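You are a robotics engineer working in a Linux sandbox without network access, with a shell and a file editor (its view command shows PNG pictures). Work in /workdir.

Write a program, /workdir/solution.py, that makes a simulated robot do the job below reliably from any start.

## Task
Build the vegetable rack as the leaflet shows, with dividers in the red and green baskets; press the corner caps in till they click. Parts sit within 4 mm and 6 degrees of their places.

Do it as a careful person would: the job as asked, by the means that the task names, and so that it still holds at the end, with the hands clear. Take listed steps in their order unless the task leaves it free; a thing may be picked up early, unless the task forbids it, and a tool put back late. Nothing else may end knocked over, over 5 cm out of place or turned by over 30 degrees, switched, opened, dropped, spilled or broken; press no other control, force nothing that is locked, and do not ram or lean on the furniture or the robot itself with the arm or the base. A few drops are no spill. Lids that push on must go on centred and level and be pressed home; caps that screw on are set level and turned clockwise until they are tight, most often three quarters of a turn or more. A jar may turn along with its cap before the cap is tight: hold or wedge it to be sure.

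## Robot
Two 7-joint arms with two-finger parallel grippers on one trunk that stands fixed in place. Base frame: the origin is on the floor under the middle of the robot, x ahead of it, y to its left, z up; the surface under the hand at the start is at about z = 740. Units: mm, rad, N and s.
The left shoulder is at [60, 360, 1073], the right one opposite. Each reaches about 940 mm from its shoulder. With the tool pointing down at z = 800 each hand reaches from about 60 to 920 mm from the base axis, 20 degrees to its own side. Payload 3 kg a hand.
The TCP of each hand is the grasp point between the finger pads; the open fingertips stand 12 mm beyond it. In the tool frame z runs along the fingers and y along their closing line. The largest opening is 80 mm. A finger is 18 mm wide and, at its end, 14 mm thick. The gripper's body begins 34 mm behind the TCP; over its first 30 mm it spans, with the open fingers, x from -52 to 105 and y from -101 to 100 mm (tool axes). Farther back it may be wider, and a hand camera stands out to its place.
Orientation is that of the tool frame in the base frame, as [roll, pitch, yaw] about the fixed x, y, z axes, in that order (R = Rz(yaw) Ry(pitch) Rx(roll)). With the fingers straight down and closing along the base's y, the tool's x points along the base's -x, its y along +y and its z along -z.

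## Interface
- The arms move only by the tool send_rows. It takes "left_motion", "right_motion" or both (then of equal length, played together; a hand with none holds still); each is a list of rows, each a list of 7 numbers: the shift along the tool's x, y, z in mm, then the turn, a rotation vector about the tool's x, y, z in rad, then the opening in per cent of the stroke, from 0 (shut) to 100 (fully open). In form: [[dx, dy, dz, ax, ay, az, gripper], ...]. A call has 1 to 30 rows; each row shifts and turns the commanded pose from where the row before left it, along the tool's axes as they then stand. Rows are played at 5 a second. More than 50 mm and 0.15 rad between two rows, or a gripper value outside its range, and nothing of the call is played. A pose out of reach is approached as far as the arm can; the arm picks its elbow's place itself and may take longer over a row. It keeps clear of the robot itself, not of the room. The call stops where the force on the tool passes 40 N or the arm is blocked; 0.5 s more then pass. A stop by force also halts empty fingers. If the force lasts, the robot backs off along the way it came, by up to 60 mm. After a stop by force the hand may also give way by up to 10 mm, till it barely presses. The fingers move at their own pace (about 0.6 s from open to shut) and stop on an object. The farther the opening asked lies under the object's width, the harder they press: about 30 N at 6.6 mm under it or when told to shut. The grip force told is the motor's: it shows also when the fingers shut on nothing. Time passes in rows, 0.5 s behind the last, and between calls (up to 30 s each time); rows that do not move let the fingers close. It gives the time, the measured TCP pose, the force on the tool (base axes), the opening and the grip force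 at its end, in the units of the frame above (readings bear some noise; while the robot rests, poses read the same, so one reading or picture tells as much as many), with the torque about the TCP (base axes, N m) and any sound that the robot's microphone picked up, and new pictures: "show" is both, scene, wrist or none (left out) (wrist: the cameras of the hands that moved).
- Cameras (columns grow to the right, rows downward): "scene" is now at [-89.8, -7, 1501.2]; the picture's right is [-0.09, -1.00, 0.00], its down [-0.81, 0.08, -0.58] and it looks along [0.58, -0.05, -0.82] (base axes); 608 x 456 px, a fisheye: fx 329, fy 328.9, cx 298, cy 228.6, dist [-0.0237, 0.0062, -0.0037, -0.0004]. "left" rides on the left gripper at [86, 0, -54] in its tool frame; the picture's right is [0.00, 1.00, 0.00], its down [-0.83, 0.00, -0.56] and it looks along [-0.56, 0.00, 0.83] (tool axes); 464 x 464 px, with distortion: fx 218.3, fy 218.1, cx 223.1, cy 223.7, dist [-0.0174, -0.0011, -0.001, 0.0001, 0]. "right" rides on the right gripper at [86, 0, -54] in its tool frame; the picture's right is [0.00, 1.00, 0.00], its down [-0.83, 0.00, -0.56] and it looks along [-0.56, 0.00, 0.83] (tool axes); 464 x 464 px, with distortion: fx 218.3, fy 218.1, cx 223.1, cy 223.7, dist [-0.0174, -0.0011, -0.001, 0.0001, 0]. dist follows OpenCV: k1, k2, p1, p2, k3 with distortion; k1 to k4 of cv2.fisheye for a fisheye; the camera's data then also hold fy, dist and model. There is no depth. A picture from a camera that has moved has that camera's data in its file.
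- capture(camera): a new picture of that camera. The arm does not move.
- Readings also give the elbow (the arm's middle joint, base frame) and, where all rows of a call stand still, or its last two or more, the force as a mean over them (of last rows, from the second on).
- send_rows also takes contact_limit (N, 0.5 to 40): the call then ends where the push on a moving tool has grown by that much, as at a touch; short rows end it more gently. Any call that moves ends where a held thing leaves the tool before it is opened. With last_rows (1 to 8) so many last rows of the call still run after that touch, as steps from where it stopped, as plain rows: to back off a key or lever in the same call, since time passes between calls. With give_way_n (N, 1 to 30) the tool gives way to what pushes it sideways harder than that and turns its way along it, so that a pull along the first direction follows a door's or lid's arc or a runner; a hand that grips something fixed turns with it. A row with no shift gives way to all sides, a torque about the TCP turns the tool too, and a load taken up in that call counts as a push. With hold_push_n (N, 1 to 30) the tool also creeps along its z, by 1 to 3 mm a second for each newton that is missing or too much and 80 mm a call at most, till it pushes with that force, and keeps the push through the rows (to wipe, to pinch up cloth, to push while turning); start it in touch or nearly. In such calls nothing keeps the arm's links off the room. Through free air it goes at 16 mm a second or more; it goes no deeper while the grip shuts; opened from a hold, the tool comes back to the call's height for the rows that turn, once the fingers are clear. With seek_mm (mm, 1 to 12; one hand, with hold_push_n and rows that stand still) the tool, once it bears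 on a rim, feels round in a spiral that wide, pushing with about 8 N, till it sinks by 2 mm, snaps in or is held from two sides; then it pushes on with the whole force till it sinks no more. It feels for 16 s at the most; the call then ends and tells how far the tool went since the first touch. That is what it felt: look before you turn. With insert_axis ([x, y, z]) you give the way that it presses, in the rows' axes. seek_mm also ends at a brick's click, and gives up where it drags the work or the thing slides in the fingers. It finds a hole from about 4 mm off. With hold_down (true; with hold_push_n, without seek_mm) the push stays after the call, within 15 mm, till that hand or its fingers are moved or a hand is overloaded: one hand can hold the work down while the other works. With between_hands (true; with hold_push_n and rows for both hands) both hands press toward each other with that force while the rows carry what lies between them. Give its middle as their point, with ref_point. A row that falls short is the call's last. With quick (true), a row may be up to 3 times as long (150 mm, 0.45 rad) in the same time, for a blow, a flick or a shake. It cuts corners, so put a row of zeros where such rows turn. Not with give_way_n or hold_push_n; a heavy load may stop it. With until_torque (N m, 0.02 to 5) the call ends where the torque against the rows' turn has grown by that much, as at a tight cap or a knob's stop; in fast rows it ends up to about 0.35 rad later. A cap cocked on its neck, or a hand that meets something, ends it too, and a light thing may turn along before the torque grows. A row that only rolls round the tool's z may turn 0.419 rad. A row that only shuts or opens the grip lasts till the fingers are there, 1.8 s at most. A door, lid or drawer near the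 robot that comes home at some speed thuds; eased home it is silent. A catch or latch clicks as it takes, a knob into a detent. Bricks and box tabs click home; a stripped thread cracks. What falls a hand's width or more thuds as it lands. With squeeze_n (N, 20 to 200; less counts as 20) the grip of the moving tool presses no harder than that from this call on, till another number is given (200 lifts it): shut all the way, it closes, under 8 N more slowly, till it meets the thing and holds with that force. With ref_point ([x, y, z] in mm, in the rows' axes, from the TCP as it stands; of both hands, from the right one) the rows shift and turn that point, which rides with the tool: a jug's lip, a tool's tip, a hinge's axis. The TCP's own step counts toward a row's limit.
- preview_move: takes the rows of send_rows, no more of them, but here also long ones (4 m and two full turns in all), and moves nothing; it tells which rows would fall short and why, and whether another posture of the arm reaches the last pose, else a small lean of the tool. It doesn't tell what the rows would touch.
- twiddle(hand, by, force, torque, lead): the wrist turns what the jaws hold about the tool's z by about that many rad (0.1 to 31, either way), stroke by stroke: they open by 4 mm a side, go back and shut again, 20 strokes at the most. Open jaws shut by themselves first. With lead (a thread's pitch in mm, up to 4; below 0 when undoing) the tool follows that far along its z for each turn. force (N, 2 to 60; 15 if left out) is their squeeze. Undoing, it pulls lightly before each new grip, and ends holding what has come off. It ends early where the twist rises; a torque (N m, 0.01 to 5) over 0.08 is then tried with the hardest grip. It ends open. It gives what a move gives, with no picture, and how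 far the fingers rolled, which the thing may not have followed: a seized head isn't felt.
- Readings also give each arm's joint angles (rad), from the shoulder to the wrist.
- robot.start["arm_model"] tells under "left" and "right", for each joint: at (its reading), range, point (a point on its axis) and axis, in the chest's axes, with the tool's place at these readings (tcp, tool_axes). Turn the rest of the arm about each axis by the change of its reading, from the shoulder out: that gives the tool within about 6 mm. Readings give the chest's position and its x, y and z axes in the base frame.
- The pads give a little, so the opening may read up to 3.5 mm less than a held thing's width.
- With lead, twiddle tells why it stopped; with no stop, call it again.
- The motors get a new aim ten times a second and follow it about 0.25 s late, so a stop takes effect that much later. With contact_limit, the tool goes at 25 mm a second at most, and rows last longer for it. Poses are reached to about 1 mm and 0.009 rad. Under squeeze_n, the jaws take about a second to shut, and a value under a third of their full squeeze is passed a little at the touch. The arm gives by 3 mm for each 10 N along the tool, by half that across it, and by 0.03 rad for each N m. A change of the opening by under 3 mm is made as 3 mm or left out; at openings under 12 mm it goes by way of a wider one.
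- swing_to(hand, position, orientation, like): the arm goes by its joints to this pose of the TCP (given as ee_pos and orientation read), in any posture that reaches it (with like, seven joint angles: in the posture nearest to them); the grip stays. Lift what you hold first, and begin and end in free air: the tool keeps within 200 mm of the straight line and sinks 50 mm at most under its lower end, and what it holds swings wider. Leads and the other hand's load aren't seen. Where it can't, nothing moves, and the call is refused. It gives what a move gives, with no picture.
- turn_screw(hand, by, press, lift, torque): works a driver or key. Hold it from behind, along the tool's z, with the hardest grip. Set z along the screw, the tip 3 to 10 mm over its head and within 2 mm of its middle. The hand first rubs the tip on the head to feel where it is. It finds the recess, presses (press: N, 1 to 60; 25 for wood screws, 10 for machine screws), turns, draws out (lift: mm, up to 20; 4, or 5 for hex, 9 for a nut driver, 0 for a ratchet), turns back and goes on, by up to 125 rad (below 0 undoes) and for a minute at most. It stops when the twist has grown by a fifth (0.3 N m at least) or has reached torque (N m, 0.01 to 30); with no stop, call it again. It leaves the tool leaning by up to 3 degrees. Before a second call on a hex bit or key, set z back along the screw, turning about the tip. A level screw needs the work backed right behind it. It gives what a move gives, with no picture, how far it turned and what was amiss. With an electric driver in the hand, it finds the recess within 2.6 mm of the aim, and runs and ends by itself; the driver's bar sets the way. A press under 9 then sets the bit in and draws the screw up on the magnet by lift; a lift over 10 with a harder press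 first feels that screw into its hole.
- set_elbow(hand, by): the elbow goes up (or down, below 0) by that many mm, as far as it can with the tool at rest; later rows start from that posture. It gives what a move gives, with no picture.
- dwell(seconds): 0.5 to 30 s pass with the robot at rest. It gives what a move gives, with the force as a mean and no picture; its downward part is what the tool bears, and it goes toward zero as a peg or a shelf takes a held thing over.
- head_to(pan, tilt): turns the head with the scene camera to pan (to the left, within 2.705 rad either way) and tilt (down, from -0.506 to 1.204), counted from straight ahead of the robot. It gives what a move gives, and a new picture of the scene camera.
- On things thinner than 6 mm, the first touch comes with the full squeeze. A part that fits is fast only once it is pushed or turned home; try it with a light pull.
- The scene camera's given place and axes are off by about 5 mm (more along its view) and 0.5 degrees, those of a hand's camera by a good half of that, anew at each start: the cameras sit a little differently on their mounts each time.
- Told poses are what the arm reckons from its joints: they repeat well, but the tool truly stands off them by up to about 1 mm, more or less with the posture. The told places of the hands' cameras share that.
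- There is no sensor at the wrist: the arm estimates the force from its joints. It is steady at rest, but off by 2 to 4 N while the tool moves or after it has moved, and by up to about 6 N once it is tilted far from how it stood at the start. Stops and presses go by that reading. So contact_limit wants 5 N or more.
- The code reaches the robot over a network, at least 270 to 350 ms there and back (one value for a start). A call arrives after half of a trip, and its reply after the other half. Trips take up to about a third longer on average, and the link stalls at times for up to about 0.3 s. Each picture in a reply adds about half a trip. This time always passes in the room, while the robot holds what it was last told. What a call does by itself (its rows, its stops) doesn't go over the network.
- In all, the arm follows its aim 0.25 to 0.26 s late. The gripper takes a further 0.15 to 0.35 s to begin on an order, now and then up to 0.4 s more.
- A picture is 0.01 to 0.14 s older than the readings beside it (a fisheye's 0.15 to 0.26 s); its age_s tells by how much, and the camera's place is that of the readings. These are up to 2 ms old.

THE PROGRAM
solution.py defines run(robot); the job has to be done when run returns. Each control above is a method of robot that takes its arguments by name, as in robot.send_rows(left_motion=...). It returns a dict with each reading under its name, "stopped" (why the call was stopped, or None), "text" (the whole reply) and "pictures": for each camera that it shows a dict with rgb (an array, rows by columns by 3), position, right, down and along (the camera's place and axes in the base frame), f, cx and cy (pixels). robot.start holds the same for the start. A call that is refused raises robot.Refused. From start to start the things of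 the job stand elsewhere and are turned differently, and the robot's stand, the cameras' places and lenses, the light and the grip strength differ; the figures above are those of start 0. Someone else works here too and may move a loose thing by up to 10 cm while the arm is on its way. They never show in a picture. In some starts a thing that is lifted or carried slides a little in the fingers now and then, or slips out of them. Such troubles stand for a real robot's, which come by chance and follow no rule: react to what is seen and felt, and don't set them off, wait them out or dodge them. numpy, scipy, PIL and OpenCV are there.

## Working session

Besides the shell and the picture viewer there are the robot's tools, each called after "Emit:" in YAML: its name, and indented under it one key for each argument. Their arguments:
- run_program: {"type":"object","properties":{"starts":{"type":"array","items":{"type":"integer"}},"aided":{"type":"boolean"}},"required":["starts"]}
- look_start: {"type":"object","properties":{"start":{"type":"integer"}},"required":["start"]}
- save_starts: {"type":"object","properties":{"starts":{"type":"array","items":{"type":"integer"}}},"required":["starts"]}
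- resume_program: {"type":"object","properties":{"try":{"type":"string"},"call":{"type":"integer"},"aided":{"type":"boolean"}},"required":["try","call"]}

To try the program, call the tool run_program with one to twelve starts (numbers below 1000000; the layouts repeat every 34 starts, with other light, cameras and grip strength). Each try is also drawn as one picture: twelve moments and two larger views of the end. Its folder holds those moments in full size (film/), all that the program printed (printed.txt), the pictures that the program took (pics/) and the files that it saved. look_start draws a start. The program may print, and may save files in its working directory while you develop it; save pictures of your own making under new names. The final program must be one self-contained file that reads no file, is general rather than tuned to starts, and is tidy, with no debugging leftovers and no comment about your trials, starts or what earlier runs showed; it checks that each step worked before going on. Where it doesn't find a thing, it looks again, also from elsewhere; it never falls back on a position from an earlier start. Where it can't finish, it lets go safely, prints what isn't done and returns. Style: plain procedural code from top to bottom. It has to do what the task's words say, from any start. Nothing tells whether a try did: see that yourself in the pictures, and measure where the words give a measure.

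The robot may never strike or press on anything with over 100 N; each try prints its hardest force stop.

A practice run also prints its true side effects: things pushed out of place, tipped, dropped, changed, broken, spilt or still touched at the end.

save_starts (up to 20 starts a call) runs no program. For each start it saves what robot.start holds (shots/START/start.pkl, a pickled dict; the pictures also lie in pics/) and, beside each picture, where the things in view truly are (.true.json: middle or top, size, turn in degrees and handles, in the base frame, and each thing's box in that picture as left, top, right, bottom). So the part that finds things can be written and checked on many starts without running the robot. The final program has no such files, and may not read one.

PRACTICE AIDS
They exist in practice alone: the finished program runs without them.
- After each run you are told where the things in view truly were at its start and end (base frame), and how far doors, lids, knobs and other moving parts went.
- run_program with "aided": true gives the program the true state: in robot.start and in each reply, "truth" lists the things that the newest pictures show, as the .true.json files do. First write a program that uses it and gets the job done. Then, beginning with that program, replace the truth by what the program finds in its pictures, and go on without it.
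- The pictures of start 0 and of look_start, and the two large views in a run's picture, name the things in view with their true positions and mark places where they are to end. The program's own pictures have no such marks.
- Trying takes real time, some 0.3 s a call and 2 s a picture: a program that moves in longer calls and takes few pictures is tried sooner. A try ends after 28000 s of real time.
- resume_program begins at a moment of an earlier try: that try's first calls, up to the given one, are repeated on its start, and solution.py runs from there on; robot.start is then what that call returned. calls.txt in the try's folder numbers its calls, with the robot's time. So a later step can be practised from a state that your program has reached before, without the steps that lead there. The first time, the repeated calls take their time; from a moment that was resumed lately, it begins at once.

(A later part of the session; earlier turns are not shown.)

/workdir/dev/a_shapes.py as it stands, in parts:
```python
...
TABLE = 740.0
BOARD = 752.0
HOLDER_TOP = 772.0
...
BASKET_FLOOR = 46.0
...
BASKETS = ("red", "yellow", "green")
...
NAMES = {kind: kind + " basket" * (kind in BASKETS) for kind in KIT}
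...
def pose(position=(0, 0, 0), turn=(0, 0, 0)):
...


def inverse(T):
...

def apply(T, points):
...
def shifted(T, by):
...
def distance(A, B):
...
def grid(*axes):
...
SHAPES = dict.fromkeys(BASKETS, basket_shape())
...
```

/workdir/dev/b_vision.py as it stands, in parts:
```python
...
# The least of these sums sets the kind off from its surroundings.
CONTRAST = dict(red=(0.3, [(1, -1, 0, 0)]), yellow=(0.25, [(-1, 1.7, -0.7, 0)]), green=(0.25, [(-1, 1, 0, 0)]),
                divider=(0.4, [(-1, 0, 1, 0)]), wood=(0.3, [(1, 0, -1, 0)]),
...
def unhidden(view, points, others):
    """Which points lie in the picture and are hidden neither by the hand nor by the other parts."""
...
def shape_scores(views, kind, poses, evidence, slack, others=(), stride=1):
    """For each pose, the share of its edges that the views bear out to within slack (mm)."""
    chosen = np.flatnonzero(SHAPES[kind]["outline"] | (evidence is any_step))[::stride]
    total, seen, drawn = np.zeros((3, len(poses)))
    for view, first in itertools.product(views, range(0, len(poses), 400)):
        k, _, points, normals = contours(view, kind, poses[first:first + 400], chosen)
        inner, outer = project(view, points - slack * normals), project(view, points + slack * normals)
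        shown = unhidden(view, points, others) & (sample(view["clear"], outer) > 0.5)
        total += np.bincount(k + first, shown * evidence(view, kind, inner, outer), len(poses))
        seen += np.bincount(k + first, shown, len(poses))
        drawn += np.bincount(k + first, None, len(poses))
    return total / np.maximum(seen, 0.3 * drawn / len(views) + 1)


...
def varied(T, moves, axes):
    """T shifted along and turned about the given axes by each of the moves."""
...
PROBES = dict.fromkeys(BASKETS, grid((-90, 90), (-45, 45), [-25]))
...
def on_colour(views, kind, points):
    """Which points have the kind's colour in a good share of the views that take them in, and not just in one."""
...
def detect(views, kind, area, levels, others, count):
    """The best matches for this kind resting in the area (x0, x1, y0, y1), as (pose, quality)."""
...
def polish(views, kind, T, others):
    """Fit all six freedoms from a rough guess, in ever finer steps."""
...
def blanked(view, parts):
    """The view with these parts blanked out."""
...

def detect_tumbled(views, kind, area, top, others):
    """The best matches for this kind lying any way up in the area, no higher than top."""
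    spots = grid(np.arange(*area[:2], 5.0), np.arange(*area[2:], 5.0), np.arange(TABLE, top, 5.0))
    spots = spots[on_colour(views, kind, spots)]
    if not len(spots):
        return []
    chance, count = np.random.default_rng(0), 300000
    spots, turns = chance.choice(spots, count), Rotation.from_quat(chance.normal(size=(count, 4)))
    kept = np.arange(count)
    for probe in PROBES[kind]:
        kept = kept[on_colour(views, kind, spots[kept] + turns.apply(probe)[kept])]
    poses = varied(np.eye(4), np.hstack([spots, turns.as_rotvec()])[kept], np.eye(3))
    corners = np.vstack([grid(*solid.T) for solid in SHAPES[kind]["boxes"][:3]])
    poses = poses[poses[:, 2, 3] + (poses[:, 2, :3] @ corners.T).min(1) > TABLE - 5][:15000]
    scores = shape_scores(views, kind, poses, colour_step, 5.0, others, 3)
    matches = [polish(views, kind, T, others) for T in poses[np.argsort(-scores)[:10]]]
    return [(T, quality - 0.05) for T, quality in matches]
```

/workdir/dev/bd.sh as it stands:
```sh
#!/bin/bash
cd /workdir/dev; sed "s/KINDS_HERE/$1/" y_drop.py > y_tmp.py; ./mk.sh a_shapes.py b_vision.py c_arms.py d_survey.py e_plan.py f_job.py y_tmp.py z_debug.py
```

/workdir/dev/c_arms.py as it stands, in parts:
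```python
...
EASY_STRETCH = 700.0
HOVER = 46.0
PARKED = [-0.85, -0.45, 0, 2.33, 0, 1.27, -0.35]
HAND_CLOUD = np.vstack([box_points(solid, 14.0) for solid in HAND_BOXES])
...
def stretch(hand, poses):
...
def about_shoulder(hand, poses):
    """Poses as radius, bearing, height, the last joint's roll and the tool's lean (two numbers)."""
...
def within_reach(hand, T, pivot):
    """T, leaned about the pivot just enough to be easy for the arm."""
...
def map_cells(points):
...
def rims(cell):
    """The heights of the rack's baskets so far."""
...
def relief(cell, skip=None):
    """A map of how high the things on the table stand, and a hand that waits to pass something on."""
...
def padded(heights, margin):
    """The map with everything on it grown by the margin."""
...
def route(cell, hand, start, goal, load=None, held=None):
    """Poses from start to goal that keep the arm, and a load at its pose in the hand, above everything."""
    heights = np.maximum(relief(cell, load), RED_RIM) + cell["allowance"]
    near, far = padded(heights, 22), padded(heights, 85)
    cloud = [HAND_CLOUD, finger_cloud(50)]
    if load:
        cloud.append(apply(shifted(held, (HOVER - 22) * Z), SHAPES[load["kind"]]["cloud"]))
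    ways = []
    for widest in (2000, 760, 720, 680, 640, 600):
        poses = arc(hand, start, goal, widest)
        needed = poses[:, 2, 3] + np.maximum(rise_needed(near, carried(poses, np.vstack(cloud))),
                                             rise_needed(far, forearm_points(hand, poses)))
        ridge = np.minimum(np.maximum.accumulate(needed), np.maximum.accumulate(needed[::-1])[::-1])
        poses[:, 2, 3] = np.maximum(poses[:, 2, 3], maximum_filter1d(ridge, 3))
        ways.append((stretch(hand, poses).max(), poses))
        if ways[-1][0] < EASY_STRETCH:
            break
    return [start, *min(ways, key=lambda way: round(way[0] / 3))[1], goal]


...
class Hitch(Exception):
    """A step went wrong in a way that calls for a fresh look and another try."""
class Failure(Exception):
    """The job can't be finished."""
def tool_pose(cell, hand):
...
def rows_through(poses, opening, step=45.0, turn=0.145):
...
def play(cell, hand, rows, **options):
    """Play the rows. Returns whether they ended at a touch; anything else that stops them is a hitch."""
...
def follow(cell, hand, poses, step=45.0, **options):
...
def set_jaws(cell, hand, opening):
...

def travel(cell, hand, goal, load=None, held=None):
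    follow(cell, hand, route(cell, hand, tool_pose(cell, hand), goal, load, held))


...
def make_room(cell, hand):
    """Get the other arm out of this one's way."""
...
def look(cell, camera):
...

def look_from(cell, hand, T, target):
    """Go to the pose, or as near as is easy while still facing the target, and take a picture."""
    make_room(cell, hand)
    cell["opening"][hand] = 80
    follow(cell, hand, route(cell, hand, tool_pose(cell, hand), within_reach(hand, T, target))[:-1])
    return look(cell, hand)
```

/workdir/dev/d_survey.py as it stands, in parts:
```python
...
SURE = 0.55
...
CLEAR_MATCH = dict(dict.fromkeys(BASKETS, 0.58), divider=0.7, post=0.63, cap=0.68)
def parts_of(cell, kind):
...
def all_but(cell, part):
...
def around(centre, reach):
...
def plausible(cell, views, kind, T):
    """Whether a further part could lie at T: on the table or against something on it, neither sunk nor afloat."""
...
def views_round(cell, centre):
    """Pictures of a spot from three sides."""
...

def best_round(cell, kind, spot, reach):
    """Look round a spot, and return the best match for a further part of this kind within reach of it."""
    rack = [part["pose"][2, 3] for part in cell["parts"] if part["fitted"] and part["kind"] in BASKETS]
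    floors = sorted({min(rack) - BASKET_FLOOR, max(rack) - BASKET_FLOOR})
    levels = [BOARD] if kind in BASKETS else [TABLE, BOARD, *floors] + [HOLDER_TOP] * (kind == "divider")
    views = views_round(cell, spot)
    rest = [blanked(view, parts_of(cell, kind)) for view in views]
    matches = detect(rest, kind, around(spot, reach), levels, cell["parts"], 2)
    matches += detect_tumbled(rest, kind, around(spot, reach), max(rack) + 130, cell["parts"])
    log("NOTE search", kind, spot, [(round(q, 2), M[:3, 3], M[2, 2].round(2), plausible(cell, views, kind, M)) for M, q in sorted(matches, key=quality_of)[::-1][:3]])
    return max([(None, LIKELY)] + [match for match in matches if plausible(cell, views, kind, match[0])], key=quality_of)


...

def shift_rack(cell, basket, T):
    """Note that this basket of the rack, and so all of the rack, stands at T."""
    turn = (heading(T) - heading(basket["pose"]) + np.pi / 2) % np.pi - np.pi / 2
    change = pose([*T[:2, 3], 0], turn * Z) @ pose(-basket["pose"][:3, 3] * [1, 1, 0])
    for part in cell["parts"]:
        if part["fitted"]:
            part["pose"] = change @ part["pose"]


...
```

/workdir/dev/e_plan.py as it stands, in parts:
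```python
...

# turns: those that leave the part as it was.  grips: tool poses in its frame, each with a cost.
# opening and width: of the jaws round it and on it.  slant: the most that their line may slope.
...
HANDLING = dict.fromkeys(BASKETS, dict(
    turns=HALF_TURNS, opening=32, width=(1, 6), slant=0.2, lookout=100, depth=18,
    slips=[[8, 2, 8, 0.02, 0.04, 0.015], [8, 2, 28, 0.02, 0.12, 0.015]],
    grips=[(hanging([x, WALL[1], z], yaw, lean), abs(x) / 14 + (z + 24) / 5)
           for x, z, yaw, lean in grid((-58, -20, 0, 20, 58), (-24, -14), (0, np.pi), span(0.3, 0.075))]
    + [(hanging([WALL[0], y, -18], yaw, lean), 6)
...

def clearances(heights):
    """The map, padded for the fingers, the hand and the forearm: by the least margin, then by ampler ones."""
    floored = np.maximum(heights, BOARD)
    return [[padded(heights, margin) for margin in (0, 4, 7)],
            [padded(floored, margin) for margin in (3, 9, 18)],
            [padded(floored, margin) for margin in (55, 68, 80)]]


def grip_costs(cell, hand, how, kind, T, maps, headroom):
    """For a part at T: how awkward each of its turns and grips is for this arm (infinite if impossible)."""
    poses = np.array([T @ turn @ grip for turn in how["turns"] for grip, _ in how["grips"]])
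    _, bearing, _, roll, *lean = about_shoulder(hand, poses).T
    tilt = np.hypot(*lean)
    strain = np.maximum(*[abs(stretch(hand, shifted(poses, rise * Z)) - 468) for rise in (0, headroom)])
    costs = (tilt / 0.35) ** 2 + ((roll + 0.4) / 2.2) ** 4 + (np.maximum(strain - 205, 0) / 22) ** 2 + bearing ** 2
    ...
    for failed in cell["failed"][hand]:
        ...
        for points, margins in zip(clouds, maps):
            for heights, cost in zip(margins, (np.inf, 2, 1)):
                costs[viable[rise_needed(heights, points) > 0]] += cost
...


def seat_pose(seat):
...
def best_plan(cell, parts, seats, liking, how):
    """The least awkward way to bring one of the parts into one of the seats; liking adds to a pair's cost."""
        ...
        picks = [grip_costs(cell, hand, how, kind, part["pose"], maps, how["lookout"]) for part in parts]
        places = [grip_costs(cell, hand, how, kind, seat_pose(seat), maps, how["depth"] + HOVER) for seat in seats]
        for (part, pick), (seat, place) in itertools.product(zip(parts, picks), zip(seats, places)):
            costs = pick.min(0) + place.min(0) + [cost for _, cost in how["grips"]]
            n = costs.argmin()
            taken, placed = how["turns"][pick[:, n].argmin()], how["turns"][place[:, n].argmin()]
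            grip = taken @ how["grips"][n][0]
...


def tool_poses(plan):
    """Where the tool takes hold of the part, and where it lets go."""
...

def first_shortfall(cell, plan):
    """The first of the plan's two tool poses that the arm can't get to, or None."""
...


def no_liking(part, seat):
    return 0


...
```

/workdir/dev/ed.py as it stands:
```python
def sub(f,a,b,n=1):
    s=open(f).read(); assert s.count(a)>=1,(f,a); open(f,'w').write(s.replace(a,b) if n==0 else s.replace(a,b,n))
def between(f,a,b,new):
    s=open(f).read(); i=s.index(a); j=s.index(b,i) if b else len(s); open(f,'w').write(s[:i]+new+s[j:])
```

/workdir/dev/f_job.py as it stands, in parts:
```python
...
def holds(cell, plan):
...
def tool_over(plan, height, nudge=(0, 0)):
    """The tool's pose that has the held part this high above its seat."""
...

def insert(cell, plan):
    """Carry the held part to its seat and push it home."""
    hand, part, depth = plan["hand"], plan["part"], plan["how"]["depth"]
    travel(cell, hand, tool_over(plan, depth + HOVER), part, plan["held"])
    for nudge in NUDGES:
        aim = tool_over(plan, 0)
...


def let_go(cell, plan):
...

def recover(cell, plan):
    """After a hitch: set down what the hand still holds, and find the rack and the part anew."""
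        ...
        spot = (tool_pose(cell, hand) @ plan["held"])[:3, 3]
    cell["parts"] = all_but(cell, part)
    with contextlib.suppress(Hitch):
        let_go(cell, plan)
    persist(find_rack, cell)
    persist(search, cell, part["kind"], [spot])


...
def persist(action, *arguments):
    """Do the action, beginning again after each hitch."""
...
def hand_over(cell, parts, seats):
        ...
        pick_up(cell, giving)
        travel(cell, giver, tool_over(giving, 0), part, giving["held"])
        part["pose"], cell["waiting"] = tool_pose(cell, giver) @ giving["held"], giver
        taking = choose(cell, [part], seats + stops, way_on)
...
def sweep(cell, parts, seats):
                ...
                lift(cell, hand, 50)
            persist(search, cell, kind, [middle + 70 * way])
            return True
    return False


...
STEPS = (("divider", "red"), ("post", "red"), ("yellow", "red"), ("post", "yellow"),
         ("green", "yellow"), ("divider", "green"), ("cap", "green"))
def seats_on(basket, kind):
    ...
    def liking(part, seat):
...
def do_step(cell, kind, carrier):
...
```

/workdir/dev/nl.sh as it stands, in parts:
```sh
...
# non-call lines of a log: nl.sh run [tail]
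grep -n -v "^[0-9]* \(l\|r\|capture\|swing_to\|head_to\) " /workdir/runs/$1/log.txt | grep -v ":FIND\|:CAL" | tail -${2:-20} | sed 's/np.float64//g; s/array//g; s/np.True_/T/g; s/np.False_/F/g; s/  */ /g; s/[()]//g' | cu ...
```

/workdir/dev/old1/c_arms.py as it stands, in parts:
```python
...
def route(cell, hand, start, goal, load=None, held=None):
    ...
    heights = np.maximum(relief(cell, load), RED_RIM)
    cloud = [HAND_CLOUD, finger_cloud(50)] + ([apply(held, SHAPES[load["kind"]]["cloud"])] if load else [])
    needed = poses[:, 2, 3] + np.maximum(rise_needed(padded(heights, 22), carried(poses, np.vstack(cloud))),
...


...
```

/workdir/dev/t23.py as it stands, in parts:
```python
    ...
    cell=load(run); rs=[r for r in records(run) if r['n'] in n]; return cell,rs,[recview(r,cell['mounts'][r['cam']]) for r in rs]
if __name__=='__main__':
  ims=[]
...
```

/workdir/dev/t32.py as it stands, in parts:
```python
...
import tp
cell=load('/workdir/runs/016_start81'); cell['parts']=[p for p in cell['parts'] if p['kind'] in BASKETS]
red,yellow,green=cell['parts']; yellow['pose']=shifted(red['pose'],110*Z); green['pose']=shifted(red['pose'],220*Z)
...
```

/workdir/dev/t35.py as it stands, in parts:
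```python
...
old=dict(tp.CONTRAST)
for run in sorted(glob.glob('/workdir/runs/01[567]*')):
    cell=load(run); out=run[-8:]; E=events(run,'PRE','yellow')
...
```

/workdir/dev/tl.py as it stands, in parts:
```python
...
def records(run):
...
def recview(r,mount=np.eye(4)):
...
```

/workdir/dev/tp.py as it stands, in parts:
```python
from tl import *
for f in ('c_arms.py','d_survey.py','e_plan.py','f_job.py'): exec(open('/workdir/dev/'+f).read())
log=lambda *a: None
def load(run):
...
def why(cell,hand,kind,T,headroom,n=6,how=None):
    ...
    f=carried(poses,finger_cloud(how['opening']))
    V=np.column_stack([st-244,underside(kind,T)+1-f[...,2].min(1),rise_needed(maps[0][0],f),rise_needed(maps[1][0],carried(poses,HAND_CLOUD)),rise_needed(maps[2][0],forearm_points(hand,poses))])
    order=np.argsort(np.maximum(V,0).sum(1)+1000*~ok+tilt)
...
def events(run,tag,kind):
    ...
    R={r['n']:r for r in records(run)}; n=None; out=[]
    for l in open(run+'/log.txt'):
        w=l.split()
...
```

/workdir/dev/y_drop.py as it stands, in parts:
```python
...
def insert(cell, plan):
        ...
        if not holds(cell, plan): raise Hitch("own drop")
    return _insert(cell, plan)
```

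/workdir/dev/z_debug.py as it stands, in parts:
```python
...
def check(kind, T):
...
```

```bash
cd /workdir/dev; python - <<'E'
from ed import *
sub('b_vision.py','yellow=(0.25, [(-1, 1.7, -0.7, 0)])','yellow=(0.2, [(-1.4, 2, -0.6, 0)])')
between('d_survey.py','def best_round(','def shift_rack','''def best_match(cell, views, kind, spot, reach, guesses=()):
    """The best match for a further part of this kind within reach of the spot."""
    top, others = max(rims(cell)), cell["parts"]
    levels = {BOARD} if kind in BASKETS else {TABLE, BOARD, min(rims(cell)) - BASKET_FLOOR, top - BASKET_FLOOR,
                                              dict(divider=HOLDER_TOP, post=top - 18, cap=top - 12)[kind]}
    rest = [blanked(view, parts_of(cell, kind)) for view in views]
    matches = detect(rest, kind, around(spot, reach), list(levels), others, 2)
    matches += detect_tumbled(rest, kind, around(spot, reach), top + 130, others, guesses)
    log("NOTE search", kind, spot, [(round(q, 2), M[:3, 3], M[2, 2].round(2), plausible(cell, views, kind, M)) for M, q in sorted(matches, key=quality_of)[::-1][:3]])
    return max([(None, 0)] + [match for match in matches if plausible(cell, views, kind, match[0])], key=quality_of)


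def search(cell, kind, leads):
    """Find a missing part, looking first round the leads and then all over the table."""
    x, y = parts_of(cell, "red")[0]["pose"][:2, 3]
    spots = sorted(grid((x - 190, x + 20), (y + 290, y, y - 290)),
                   key=lambda spot: np.linalg.norm(spot - [*leads, (x, y)][0][:2]))
    heights, best = padded(relief(cell), 15), (None, SURE)
    for spot in [*leads, *spots]:
        spot = np.array([*spot[:2], np.clip(heights[map_cells(spot)] - 70, BOARD, max(rims(cell)))])
        views = views_round(cell, spot)
        T, quality = best_match(cell, views, kind, spot, 165)
        if quality > SURE and np.linalg.norm(T[:3, 3] - 20 * Z - spot) > 50:
            views += views_round(cell, T[:3, 3] - 20 * Z)
            T, quality = best_match(cell, views, kind, T[:3, 3], 50, [T])
        best = max(best, (T, quality), key=quality_of)
        if quality > CLEAR_MATCH[kind]:
            break
    if best[0] is None:
        raise Failure(f"a {NAMES[kind]} can't be found")
    log("NOTE found", kind, round(best[1], 2), best[0][:3, 3], best[0][2, 2].round(2), check(kind, best[0]))
    cell["parts"].append(dict(kind=kind, pose=best[0], fitted=False, searched=True))


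''')
between('b_vision.py','def detect_tumbled(',None,'''def detect_tumbled(views, kind, area, top, others, guesses):
    """The best matches for this kind lying any way up in the area, no higher than top, or near the guesses."""
    spots = grid(np.arange(*area[:2], 5.0), np.arange(*area[2:], 5.0), np.arange(TABLE, top, 5.0))
    spots = spots[on_colour(views, kind, spots)]
    if len(spots):
        chance, count = np.random.default_rng(0), 300000
        spots, turns = chance.choice(spots, count), Rotation.from_quat(chance.normal(size=(count, 4)))
        kept = np.arange(count)
        for probe in PROBES[kind]:
            kept = kept[on_colour(views, kind, spots[kept] + turns.apply(probe)[kept])]
        poses = varied(np.eye(4), np.hstack([spots, turns.as_rotvec()])[kept], np.eye(3))
        corners = np.vstack([grid(*solid.T) for solid in SHAPES[kind]["boxes"][:3]])
        poses = poses[poses[:, 2, 3] + (poses[:, 2, :3] @ corners.T).min(1) > TABLE - 5][:15000]
        scores = shape_scores(views, kind, poses, colour_step, 5.0, others, 3)
        guesses = [*guesses, *poses[np.argsort(-scores)[:10]]]
    matches = [polish(views, kind, T, others) for T in guesses]
    return [(T, quality - 0.05) for T, quality in matches]
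''')
between('c_arms.py','def look_from(',None,'''def look_from(cell, hand, T, target):
    """Go to the pose, or as near as is safe and easy while still facing the target, and take a picture."""
    make_room(cell, hand)
    cell["opening"][hand], start = 80, tool_pose(cell, hand)
    for _ in range(3):
        way = route(cell, hand, start, within_reach(hand, T, target))
        T = shifted(T, (way[-2] - way[-1])[:3, 3])
    follow(cell, hand, way[:-1])
    return look(cell, hand)
''')
sub('f_job.py','''    cell["parts"] = all_but(cell, part)
    with contextlib.suppress(Hitch):
        let_go(cell, plan)
    persist(find_rack, cell)
    persist(search, cell, part["kind"], [spot])
''','''    with contextlib.suppress(Hitch):
        let_go(cell, plan)
    find_again(cell, part, spot)
''')
sub('f_job.py','''def recover(cell, plan):''','''def find_again(cell, part, spot):
    """Find the rack and a part that has got away. As that may stand anywhere, the arms keep higher meanwhile."""
    cell["parts"], cell["allowance"] = all_but(cell, part), 70
    persist(find_rack, cell)
    persist(search, cell, part["kind"], [spot])
    cell["allowance"] = 0


def recover(cell, plan):''')
sub('f_job.py','''            cell["parts"] = all_but(cell, part)
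            with contextlib.suppress(Hitch):
                if not''','''            with contextlib.suppress(Hitch):
                if not''')
sub('f_job.py','''            persist(search, cell, kind, [middle + 70 * way])
''','''            find_again(cell, part, middle + 70 * way)
''')
between('e_plan.py','def clearances(','def grip_costs','''def clearances(heights):
    """For the fingers, the hand and the forearm: the map padded by several margins, and the cost of each's breach."""
    floored = np.maximum(heights, BOARD)
    return [[(padded(heights, margin), cost) for margin, cost in ((0, np.inf), (4, 2), (7, 1))],
            [(padded(floored, margin), cost) for margin, cost in ((0, np.inf), (3, 20), (9, 2), (18, 1))],
            [(padded(floored, margin), cost) for margin, cost in ((55, np.inf), (68, 2), (80, 1))]]


''')
sub('e_plan.py','for heights, cost in zip(margins, (np.inf, 2, 1)):','for heights, cost in margins:')
sub('e_plan.py','''            costs = pick.min(0) + place.min(0) + [cost for _, cost in how["grips"]]
''','''            costs = pick.min(0) + place.min(0) + [cost for _, cost in how["grips"]]
            costs += distance(part["pose"], seat_pose(seat)) / 150
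''')
sub('tp.py','maps[0][0],f','maps[0][0][0],f'); sub('tp.py','maps[1][0],c','maps[1][0][0],c'); sub('tp.py','maps[2][0],f','maps[2][0][0],f')
E
cat > t17.py <<'E'
from tp import *
import sys,tp
def transfer(cell,parts,seats,liking=no_liking):
    if not(parts and seats): return False
    k=parts[0]['kind']; how=HANDLING[k]; p=best_plan(cell,parts,seats,liking,how); h=p['hand']; cell['busy']=h
    if not np.isfinite(p['cost']): print(' INF',k,end=''); return False
    A,B=tool_poses(p); a=about_shoulder(h,np.array([A,B]))
    st=stretch(h,np.array(route(cell,h,A,shifted(B,(how['depth']+HOVER)*Z),p['part'],inverse(p['grip'])))).max()
    c=p['cost']-liking(p['part'],p['seat'])
    print(f" {k[0]}{h[0]}{c:.0f}"+(f"z{abs(p['grip'][2,3]):.0f}" if k!='cap' and abs(p['grip'][2,3])!=dict(post=19,divider=7).get(k,24) else '')+(f"/{np.hypot(*a[0,4:]):.2f}" if np.hypot(*a[0,4:])>.2 else '')+(f"!{st:.0f}" if st>700 else ''),end='')
    p['part']['pose']=seat_pose(p['seat'])@p['turn'];p['part']['fitted']=p['seat']['filled']=p['seat']['base']['kind'] is not None
    return True
tp.transfer=transfer
for run in sys.argv[1:]:
    cell=load(run); print(run[-8:],end='')
    for kind,carrier in STEPS: print(' |',end=''); do_step(cell,kind,carrier)
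    print()
E
python t17.py ../runs/014_start{37,48,50,52} ../runs/017_start95
```

```text
_start37 | dl7!701 dr10 | pr4 pl4 pl8/0.45 pr10/0.45 | yl5 | pl5 pr6 pl10/0.45 pr11/0.60 | INF greenTraceback (most recent call last):
  File "/workdir/dev/t17.py", line 16, in <module>
    for kind,carrier in STEPS: print(' |',end=''); do_step(cell,kind,carrier)
                                                   ~~~~~~~^^^^^^^^^^^^^^^^^^^
  File "<string>", line 350, in do_step
  File "<string>", line 185, in persist
  File "<string>", line 340, in fit_one
  File "<string>", line 340, in <genexpr>
  File "<string>", line 273, in sweep
  File "<string>", line 236, in make_room
  File "<string>", line 224, in park
  File "<string>", line 167, in tool_pose
KeyError: 'reading'
```

```bash
cd /workdir/dev; grep -n HOVER [a-f]_*.py; python - <<'E'
from ed import *
sub('c_arms.py','HOVER = 46.0\n','')
sub('c_arms.py','apply(shifted(held, (HOVER - 22) * Z), SHAPES','apply(held, SHAPES')
sub('e_plan.py','''# turns: those that''','''# How high a carried part is kept above things: high enough for it to slide in the jaws, where the arm's reach allows.
HOVERS = (46, 40, 34, 28)

# turns: those that''')
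sub('e_plan.py','how["depth"] + HOVER) for seat','how["depth"] + HOVERS[-1]) for seat')
between('e_plan.py','def first_shortfall(','def no_liking','''def carrying_way(cell, plan, start, goal):
    """Poses that carry the part from start to a place above the tool's goal."""
    aboves = np.array([shifted(goal, (plan["how"]["depth"] + hover) * Z) for hover in HOVERS])
    n = np.maximum(stretch(plan["hand"], aboves), EASY_STRETCH - 5).argmin()
    return route(cell, plan["hand"], start, aboves[n], plan["part"], shifted(plan["held"], (HOVERS[n] - 22) * Z))


def first_shortfall(cell, plan):
    """The first of the plan's two tool poses that the arm can't get to, or None."""
    hand, (pick, place) = plan["hand"], tool_poses(plan)
    poses = [tool_pose(cell, hand)]
    for way, goal in ((route(cell, hand, poses[0], shifted(pick, plan["how"]["lookout"] * Z)), pick),
                      (carrying_way(cell, plan, pick, place), place)):
        poses += way[1:-2:len(way) // 11 + 1] + way[-2:] + [goal]
        rows = rows_through(poses, 40, step=2000.0, turn=2.0)
        verdict = cell["robot"].preview_move(**{hand + "_motion": rows})["text"]
        if "fall short" in verdict:
            log("PREVIEW", len(rows), verdict)
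            return goal
    return None


''')
sub('f_job.py','''    travel(cell, hand, tool_over(plan, depth + HOVER), part, plan["held"])
''','''    carry(cell, plan)
''')
sub('f_job.py','''def insert(cell, plan):''','''def carry(cell, plan):
    follow(cell, plan["hand"], carrying_way(cell, plan, tool_pose(cell, plan["hand"]), tool_over(plan, 0)))


def insert(cell, plan):''')
sub('f_job.py','''        travel(cell, giver, tool_over(giving, 0), part, giving["held"])
''','''        carry(cell, giving)
        follow(cell, giver, [tool_over(giving, 0)])
''')
sub('c_arms.py','''def travel(cell, hand, goal, load=None, held=None):
    follow(cell, hand, route(cell, hand, tool_pose(cell, hand), goal, load, held))''','''def travel(cell, hand, goal):
    follow(cell, hand, route(cell, hand, tool_pose(cell, hand), goal))''')
sub('t17.py',"route(cell,h,A,shifted(B,(how['depth']+HOVER)*Z),p['part'],inverse(p['grip']))","carrying_way(cell,p,A,B)")
between('y_drop.py','        way = route(','    return _insert','''        rows = rows_through(carrying_way(cell, plan, tool_pose(cell, hand), tool_over(plan, 0)), 0)
        k = D["rng"].randrange(1, max(2, int(0.7 * len(rows))))
        rows = rows[:k + 1]
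        for row in rows[-2:]: row[6] = (plan["how"]["opening"] + 8) / 0.8
        cell["opening"][hand] = plan["how"]["opening"] + 8
        play(cell, hand, rows)
        log("NOTE own drop", kind, n, k, tool_pose(cell, hand)[:3, 3])
        set_jaws(cell, hand, 0)
        if not holds(cell, plan): raise Hitch("own drop")
''')
E
python t17.py ../runs/014_start{37,48,50,52} ../runs/017_start95
```

```text
c_arms.py:7:HOVER = 46.0
c_arms.py:142:        cloud.append(apply(shifted(held, (HOVER - 22) * Z), SHAPES[load["kind"]]["cloud"]))
e_plan.py:93:        places = [grip_costs(cell, hand, how, kind, seat_pose(seat), maps, how["depth"] + HOVER) for seat in seats]
e_plan.py:114:    for goal, headroom, load in zip(tool_poses(plan), (how["lookout"], how["depth"] + HOVER), (None, plan["part"])):
f_job.py:74:    travel(cell, hand, tool_over(plan, depth + HOVER), part, plan["held"])
_start37 | dl7!701 dr10 | pr4 pl4 pl8/0.45 pr10/0.45 | yl5 | pl5 pr6 pl10/0.45 pr11/0.60 | gr12!710 | dl11/0.37 dr14z12/0.38!707 | cr5 cl6 cl10/0.45!700 cr14/0.60
_start48 | dl5 dl5 | pl5 cl12 pl5 pr5 pr5 | yl4 | pl5 pl6 pr6 pr6 | gr4 | dr5 dl6 | cl5 cr5 cr7 cr8
_start50 | dl5 dl6 | pl4 pl5 pr5 pr5 | yl4 | pl5 pr6 pr6 pr7 | gr4 | dr5 dl7 | cl5 cr7/0.30 cr7 cl28
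_start52 | dr5 dr6 | pr4 pr5 pl5 pl5 | yl4 | pl5 pr6 pl7 pl7 | gr5 | dr5 dr6 | cl6 cl7 cl7/0.30 cr7/0.30
_start95 | dl4 dl5 | pl4 pr5 pr5 pl5 | yl4 | pl5 pr5 pr6 pl6 | gr4 | dr5 dl9 | cl5 cl5 cr5 cr6
```

```bash
cd /workdir/dev; cat > t36.py <<'E'
from tp import *
import sys,tp
tp.log=lambda *a: print(*[str(x).replace('np.float64','').replace('array','').replace('np.','') for x in a])
def built(cell,nsteps):
    red=parts_of(cell,'red')[0]; P=[red]; base={'red':red}
    for kind,carrier in STEPS[:nsteps]:
        for s in seats_on(base[carrier],kind):
            P.append(dict(kind=kind,pose=seat_pose(s),fitted=True,searched=False)); base[kind]=P[-1]
    cell['parts']=P
def views_at(run,cell,line,n=3):
    R={r['n']:r for r in records(run)}; L=open(run+'/log.txt').read().split('\n')
    ns=[int(l.split()[0]) for l in L[:line] if ' capture ' in l][-n:]
    V=[recview(R[k],cell['mounts'][R[k]['cam']]) for k in ns]
    for v in V: v['top']=max(rims(cell))
    return V
if __name__=='__main__':
  for run,line,n,kind,steps,spot in (('017_start94',450,3,'cap',6,(502,-70)),('017_start111',410,3,'cap',6,(533,-50)),('017_start95',247,3,'post',3,(777,122)),('017_start96',391,6,'divider',5,(518,-56)),('016_start81',450,3,'cap',6,(600,-100))):
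    run='/workdir/runs/'+run; cell=load(run); built(cell,steps)
    if kind=='divider': cell['parts'].append(dict(kind=kind,pose=pose([520,-116,1012]),fitted=True))
    t=time.time(); best_match(cell,views_at(run,cell,line,n),kind,np.array([*spot,752.]),165); print(time.time()-t)
E
python t36.py
```

```text
NOTE search cap [502. -70. 752.] [((0.95), ([ 579.2 , -183.61, 1029.72]), (1.0), True_), ((0.8), ([501.74, -81.58, 996.38]), (-0.0), True_), ((0.75), ([ 582.01, -185.46, 1030.21]), (0.79), True_)]
11.845646142959595
NOTE search cap [533. -50. 752.] [((0.74), ([532.02,  -9.55, 998.92]), (-1.0), True_), ((0.58), ([527.65,  -0.16, 988.66]), (0.12), True_), ((0.57), ([532.46,  -7.83, 983.77]), (0.96), True_)]
11.73416018486023
NOTE search post [777. 122. 752.] [((0.66), ([659.48, 123.6 , 949.95]), (1.0), True_), ((0.45), ([659.34, 121.71, 959.45]), (-1.0), True_), ((0.43), ([644.93,  26.02, 751.  ]), (-0.0), False_)]
10.479933738708496
NOTE search divider [518. -56. 752.] [((0.86), ([524.72, -74.07, 950.96]), (-0.63), True_), ((0.84), ([554.29, -76.47, 943.8 ]), (-0.68), True_), ((0.81), ([575.41, -11.49, 944.28]), (-0.37), True_)]
70.51699447631836
NOTE search cap [ 600. -100.  752.] [((0.85), ([ 597.99, -180.97,  777.8 ]), (-0.95), False_), ((0.84), ([ 597.46, -181.49,  774.57]), (-0.94), False_), ((0.83), ([ 600.01, -176.56,  777.07]), (-0.81), False_)]
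5.7227277755737305
```

```bash
cd /workdir/dev; python - <<'E'
from ed import *
sub('d_survey.py','''            views += views_round(cell, T[:3, 3] - 20 * Z)
            T, quality = best_match(cell, views, kind, T[:3, 3], 50, [T])
''','''            T, quality = best_match(cell, views_round(cell, T[:3, 3] - 20 * Z), kind, T[:3, 3], 50, [T])
''')
sub('d_survey.py','''        views = views_round(cell, spot)
        T, quality = best_match(cell, views, kind, spot, 165)
''','''        T, quality = best_match(cell, views_round(cell, spot), kind, spot, 165)
''')
sub('b_vision.py','return total / np.maximum(seen, 0.3 * drawn / len(views) + 1)','return total / np.maximum(seen, drawn / len(views) * min(0.45 * len(views) - 0.15, 1.2) + 1)')
E
cat > t37.py <<'E'
from t36 import *
for run,line,n,kind,steps,spot in (('017_start94',450,3,'cap',6,(502,-70)),('017_start111',410,3,'cap',6,(533,-50)),('017_start96',391,3,'divider',5,(518,-56)),('017_start96',384,3,'divider',5,(518,-56)),('017_start96',344,3,'divider',5,(440,-17)),('017_start90',236,3,'post',1,(463,-70))):
    run='/workdir/runs/'+run; cell=load(run); built(cell,steps)
    if kind=='divider': cell['parts'].append(dict(kind=kind,pose=pose([520,-116,1012]),fitted=True))
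    V=views_at(run,cell,line,n); rest=[blanked(v,parts_of(cell,kind)) for v in V]
    t=time.time(); M=detect_tumbled(rest,kind,around(spot,165),max(rims(cell))+130,cell['parts'],())
    print(run[-8:],round(time.time()-t))
    for T,q in sorted(M,key=quality_of)[::-1][:5]: print('  ',round(q,2),T[:3,3].round(),T[2,2].round(2),np.array([unhidden(v,apply(T,SHAPES[kind]['cloud']),cell['parts']).mean() for v in rest]))
E
python t37.py
```

```text
_start94 5
   0.69 [ 582. -186. 1030.] 0.82 [0.42 0.39 0.31]
   0.67 [ 574. -183. 1036.] -0.14 [0.73 0.68 0.65]
   0.66 [ 574. -182. 1036.] -0.12 [0.74 0.68 0.65]
   0.66 [ 583. -187. 1036.] -0.1 [0.71 0.68 0.42]
   0.64 [ 585. -185. 1035.] -0.04 [0.7  0.68 0.41]
start111 7
   0.62 [535.  -6. 995.] -0.8 [0.66 0.61 0.12]
   0.58 [530. -10. 995.] -0.83 [0.75 0.71 0.06]
   0.57 [529. -11. 994.] -0.43 [0.73 0.68 0.01]
   0.56 [533.  -4. 999.] -0.47 [0.63 0.63 0.13]
   0.54 [536.  -9. 992.] 0.38 [0.67 0.62 0.04]
_start96 8
   0.81 [512. -47. 990.] 0.73 [0.42 0.48 0.5 ]
   0.53 [ 520.  -61. 1014.] 0.02 [0.87 0.94 0.97]
   0.47 [543. -51. 991.] -0.09 [0.56 0.56 0.57]
   0.45 [542. -42. 978.] 0.58 [0.42 0.42 0.42]
   0.43 [551. -46. 983.] -0.56 [0.47 0.47 0.47]
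_start96 7
   0.89 [ 518.  -56. 1008.] -0.0 [0.87 0.95 0.42]
   0.89 [ 518.  -56. 1008.] -0.0 [0.87 0.95 0.42]
   0.54 [529. -47. 990.] 0.8 [0.5  0.55 0.33]
   0.53 [524. -13. 987.] 0.68 [0.5  0.51 0.45]
   0.52 [ 518.  -62. 1015.] -0.02 [0.79 0.97 0.45]
_start96 4
   0.87 [ 519.  -56. 1008.] -0.0 [0.   0.27 0.93]
   0.59 [ 510.  -56. 1011.] 0.0 [0.   0.33 0.96]
   0.52 [ 518.  -51. 1000.] 0.17 [0.   0.3  0.75]
   0.49 [518. -41. 995.] 0.17 [0.   0.31 0.63]
   0.45 [515. -44. 997.] 0.2 [0.   0.31 0.65]
_start90 3
   0.83 [518. -66. 775.] 0.02 [0.52 0.65 0.88]
   0.82 [518. -66. 775.] 0.03 [0.54 0.64 0.86]
   0.82 [ 581. -181.  840.] -1.0 [0.71 0.71 0.32]
   0.8 [ 581. -181.  840.] 1.0 [0.7  0.7  0.33]
   0.75 [ 387. -230.  801.] -1.0 [0.91 0.99 0.98]
```

```bash
cd /workdir/dev; ls; wc -l *.py | tail -60; cat b.sh bd.sh
```

```text
a_shapes.py
b.sh
b_vision.py
bd.sh
c_arms.py
cam.py
d_survey.py
e1.py
e2.py
e3.py
e4.py
e5.py
e_plan.py
ed.py
f_job.py
lib0.py
lib1.py
mk.sh
mont.py
mounts.pkl
nl.sh
o1.txt
o2.txt
old1
slips.py
sm.py
t1.py
t10.py
t11.py
t12.py
t13.py
t14.py
t15.py
t16.py
t17.py
t18.py
t19.py
t2.py
t20.py
t21.py
t22.py
t23.py
t24.py
t25.py
t26.py
t27.py
t28.py
t29.py
t3.py
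t30.py
t31.py
t32.py
t33.py
t34.py
t35.py
t36.py
t37.py
t4.py
t5.py
t6.py
t7.py
t8.py
t9.py
tl.py
tp.py
y_drop.py
y_tmp.py
z_debug.py
   367 b_vision.py
   253 c_arms.py
    25 cam.py
   179 d_survey.py
    25 e1.py
    25 e2.py
    56 e3.py
    16 e4.py
    87 e5.py
   154 e_plan.py
     4 ed.py
   381 f_job.py
    33 lib0.py
    49 lib1.py
    10 mont.py
    16 slips.py
    19 sm.py
    12 t1.py
    19 t10.py
    11 t11.py
    21 t12.py
    16 t13.py
    13 t14.py
    22 t15.py
    12 t16.py
    17 t17.py
    10 t18.py
    12 t19.py
    64 t2.py
    11 t20.py
    16 t21.py
     8 t22.py
    14 t23.py
    15 t24.py
    11 t25.py
     9 t26.py
    22 t27.py
    12 t28.py
     8 t29.py
    31 t3.py
     6 t30.py
    15 t31.py
    13 t32.py
     8 t33.py
     9 t34.py
    18 t35.py
    20 t36.py
     8 t37.py
    14 t4.py
    12 t5.py
     9 t6.py
     9 t7.py
    24 t8.py
    26 t9.py
    47 tl.py
    29 tp.py
    25 y_drop.py
    24 y_tmp.py
    36 z_debug.py
  2641 total
#!/bin/bash
cd /workdir/dev; ./mk.sh a_shapes.py b_vision.py c_arms.py d_survey.py e_plan.py f_job.py z_debug.py
#!/bin/bash
cd /workdir/dev; sed "s/KINDS_HERE/$1/" y_drop.py > y_tmp.py; ./mk.sh a_shapes.py b_vision.py c_arms.py d_survey.py e_plan.py f_job.py y_tmp.py z_debug.py
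```

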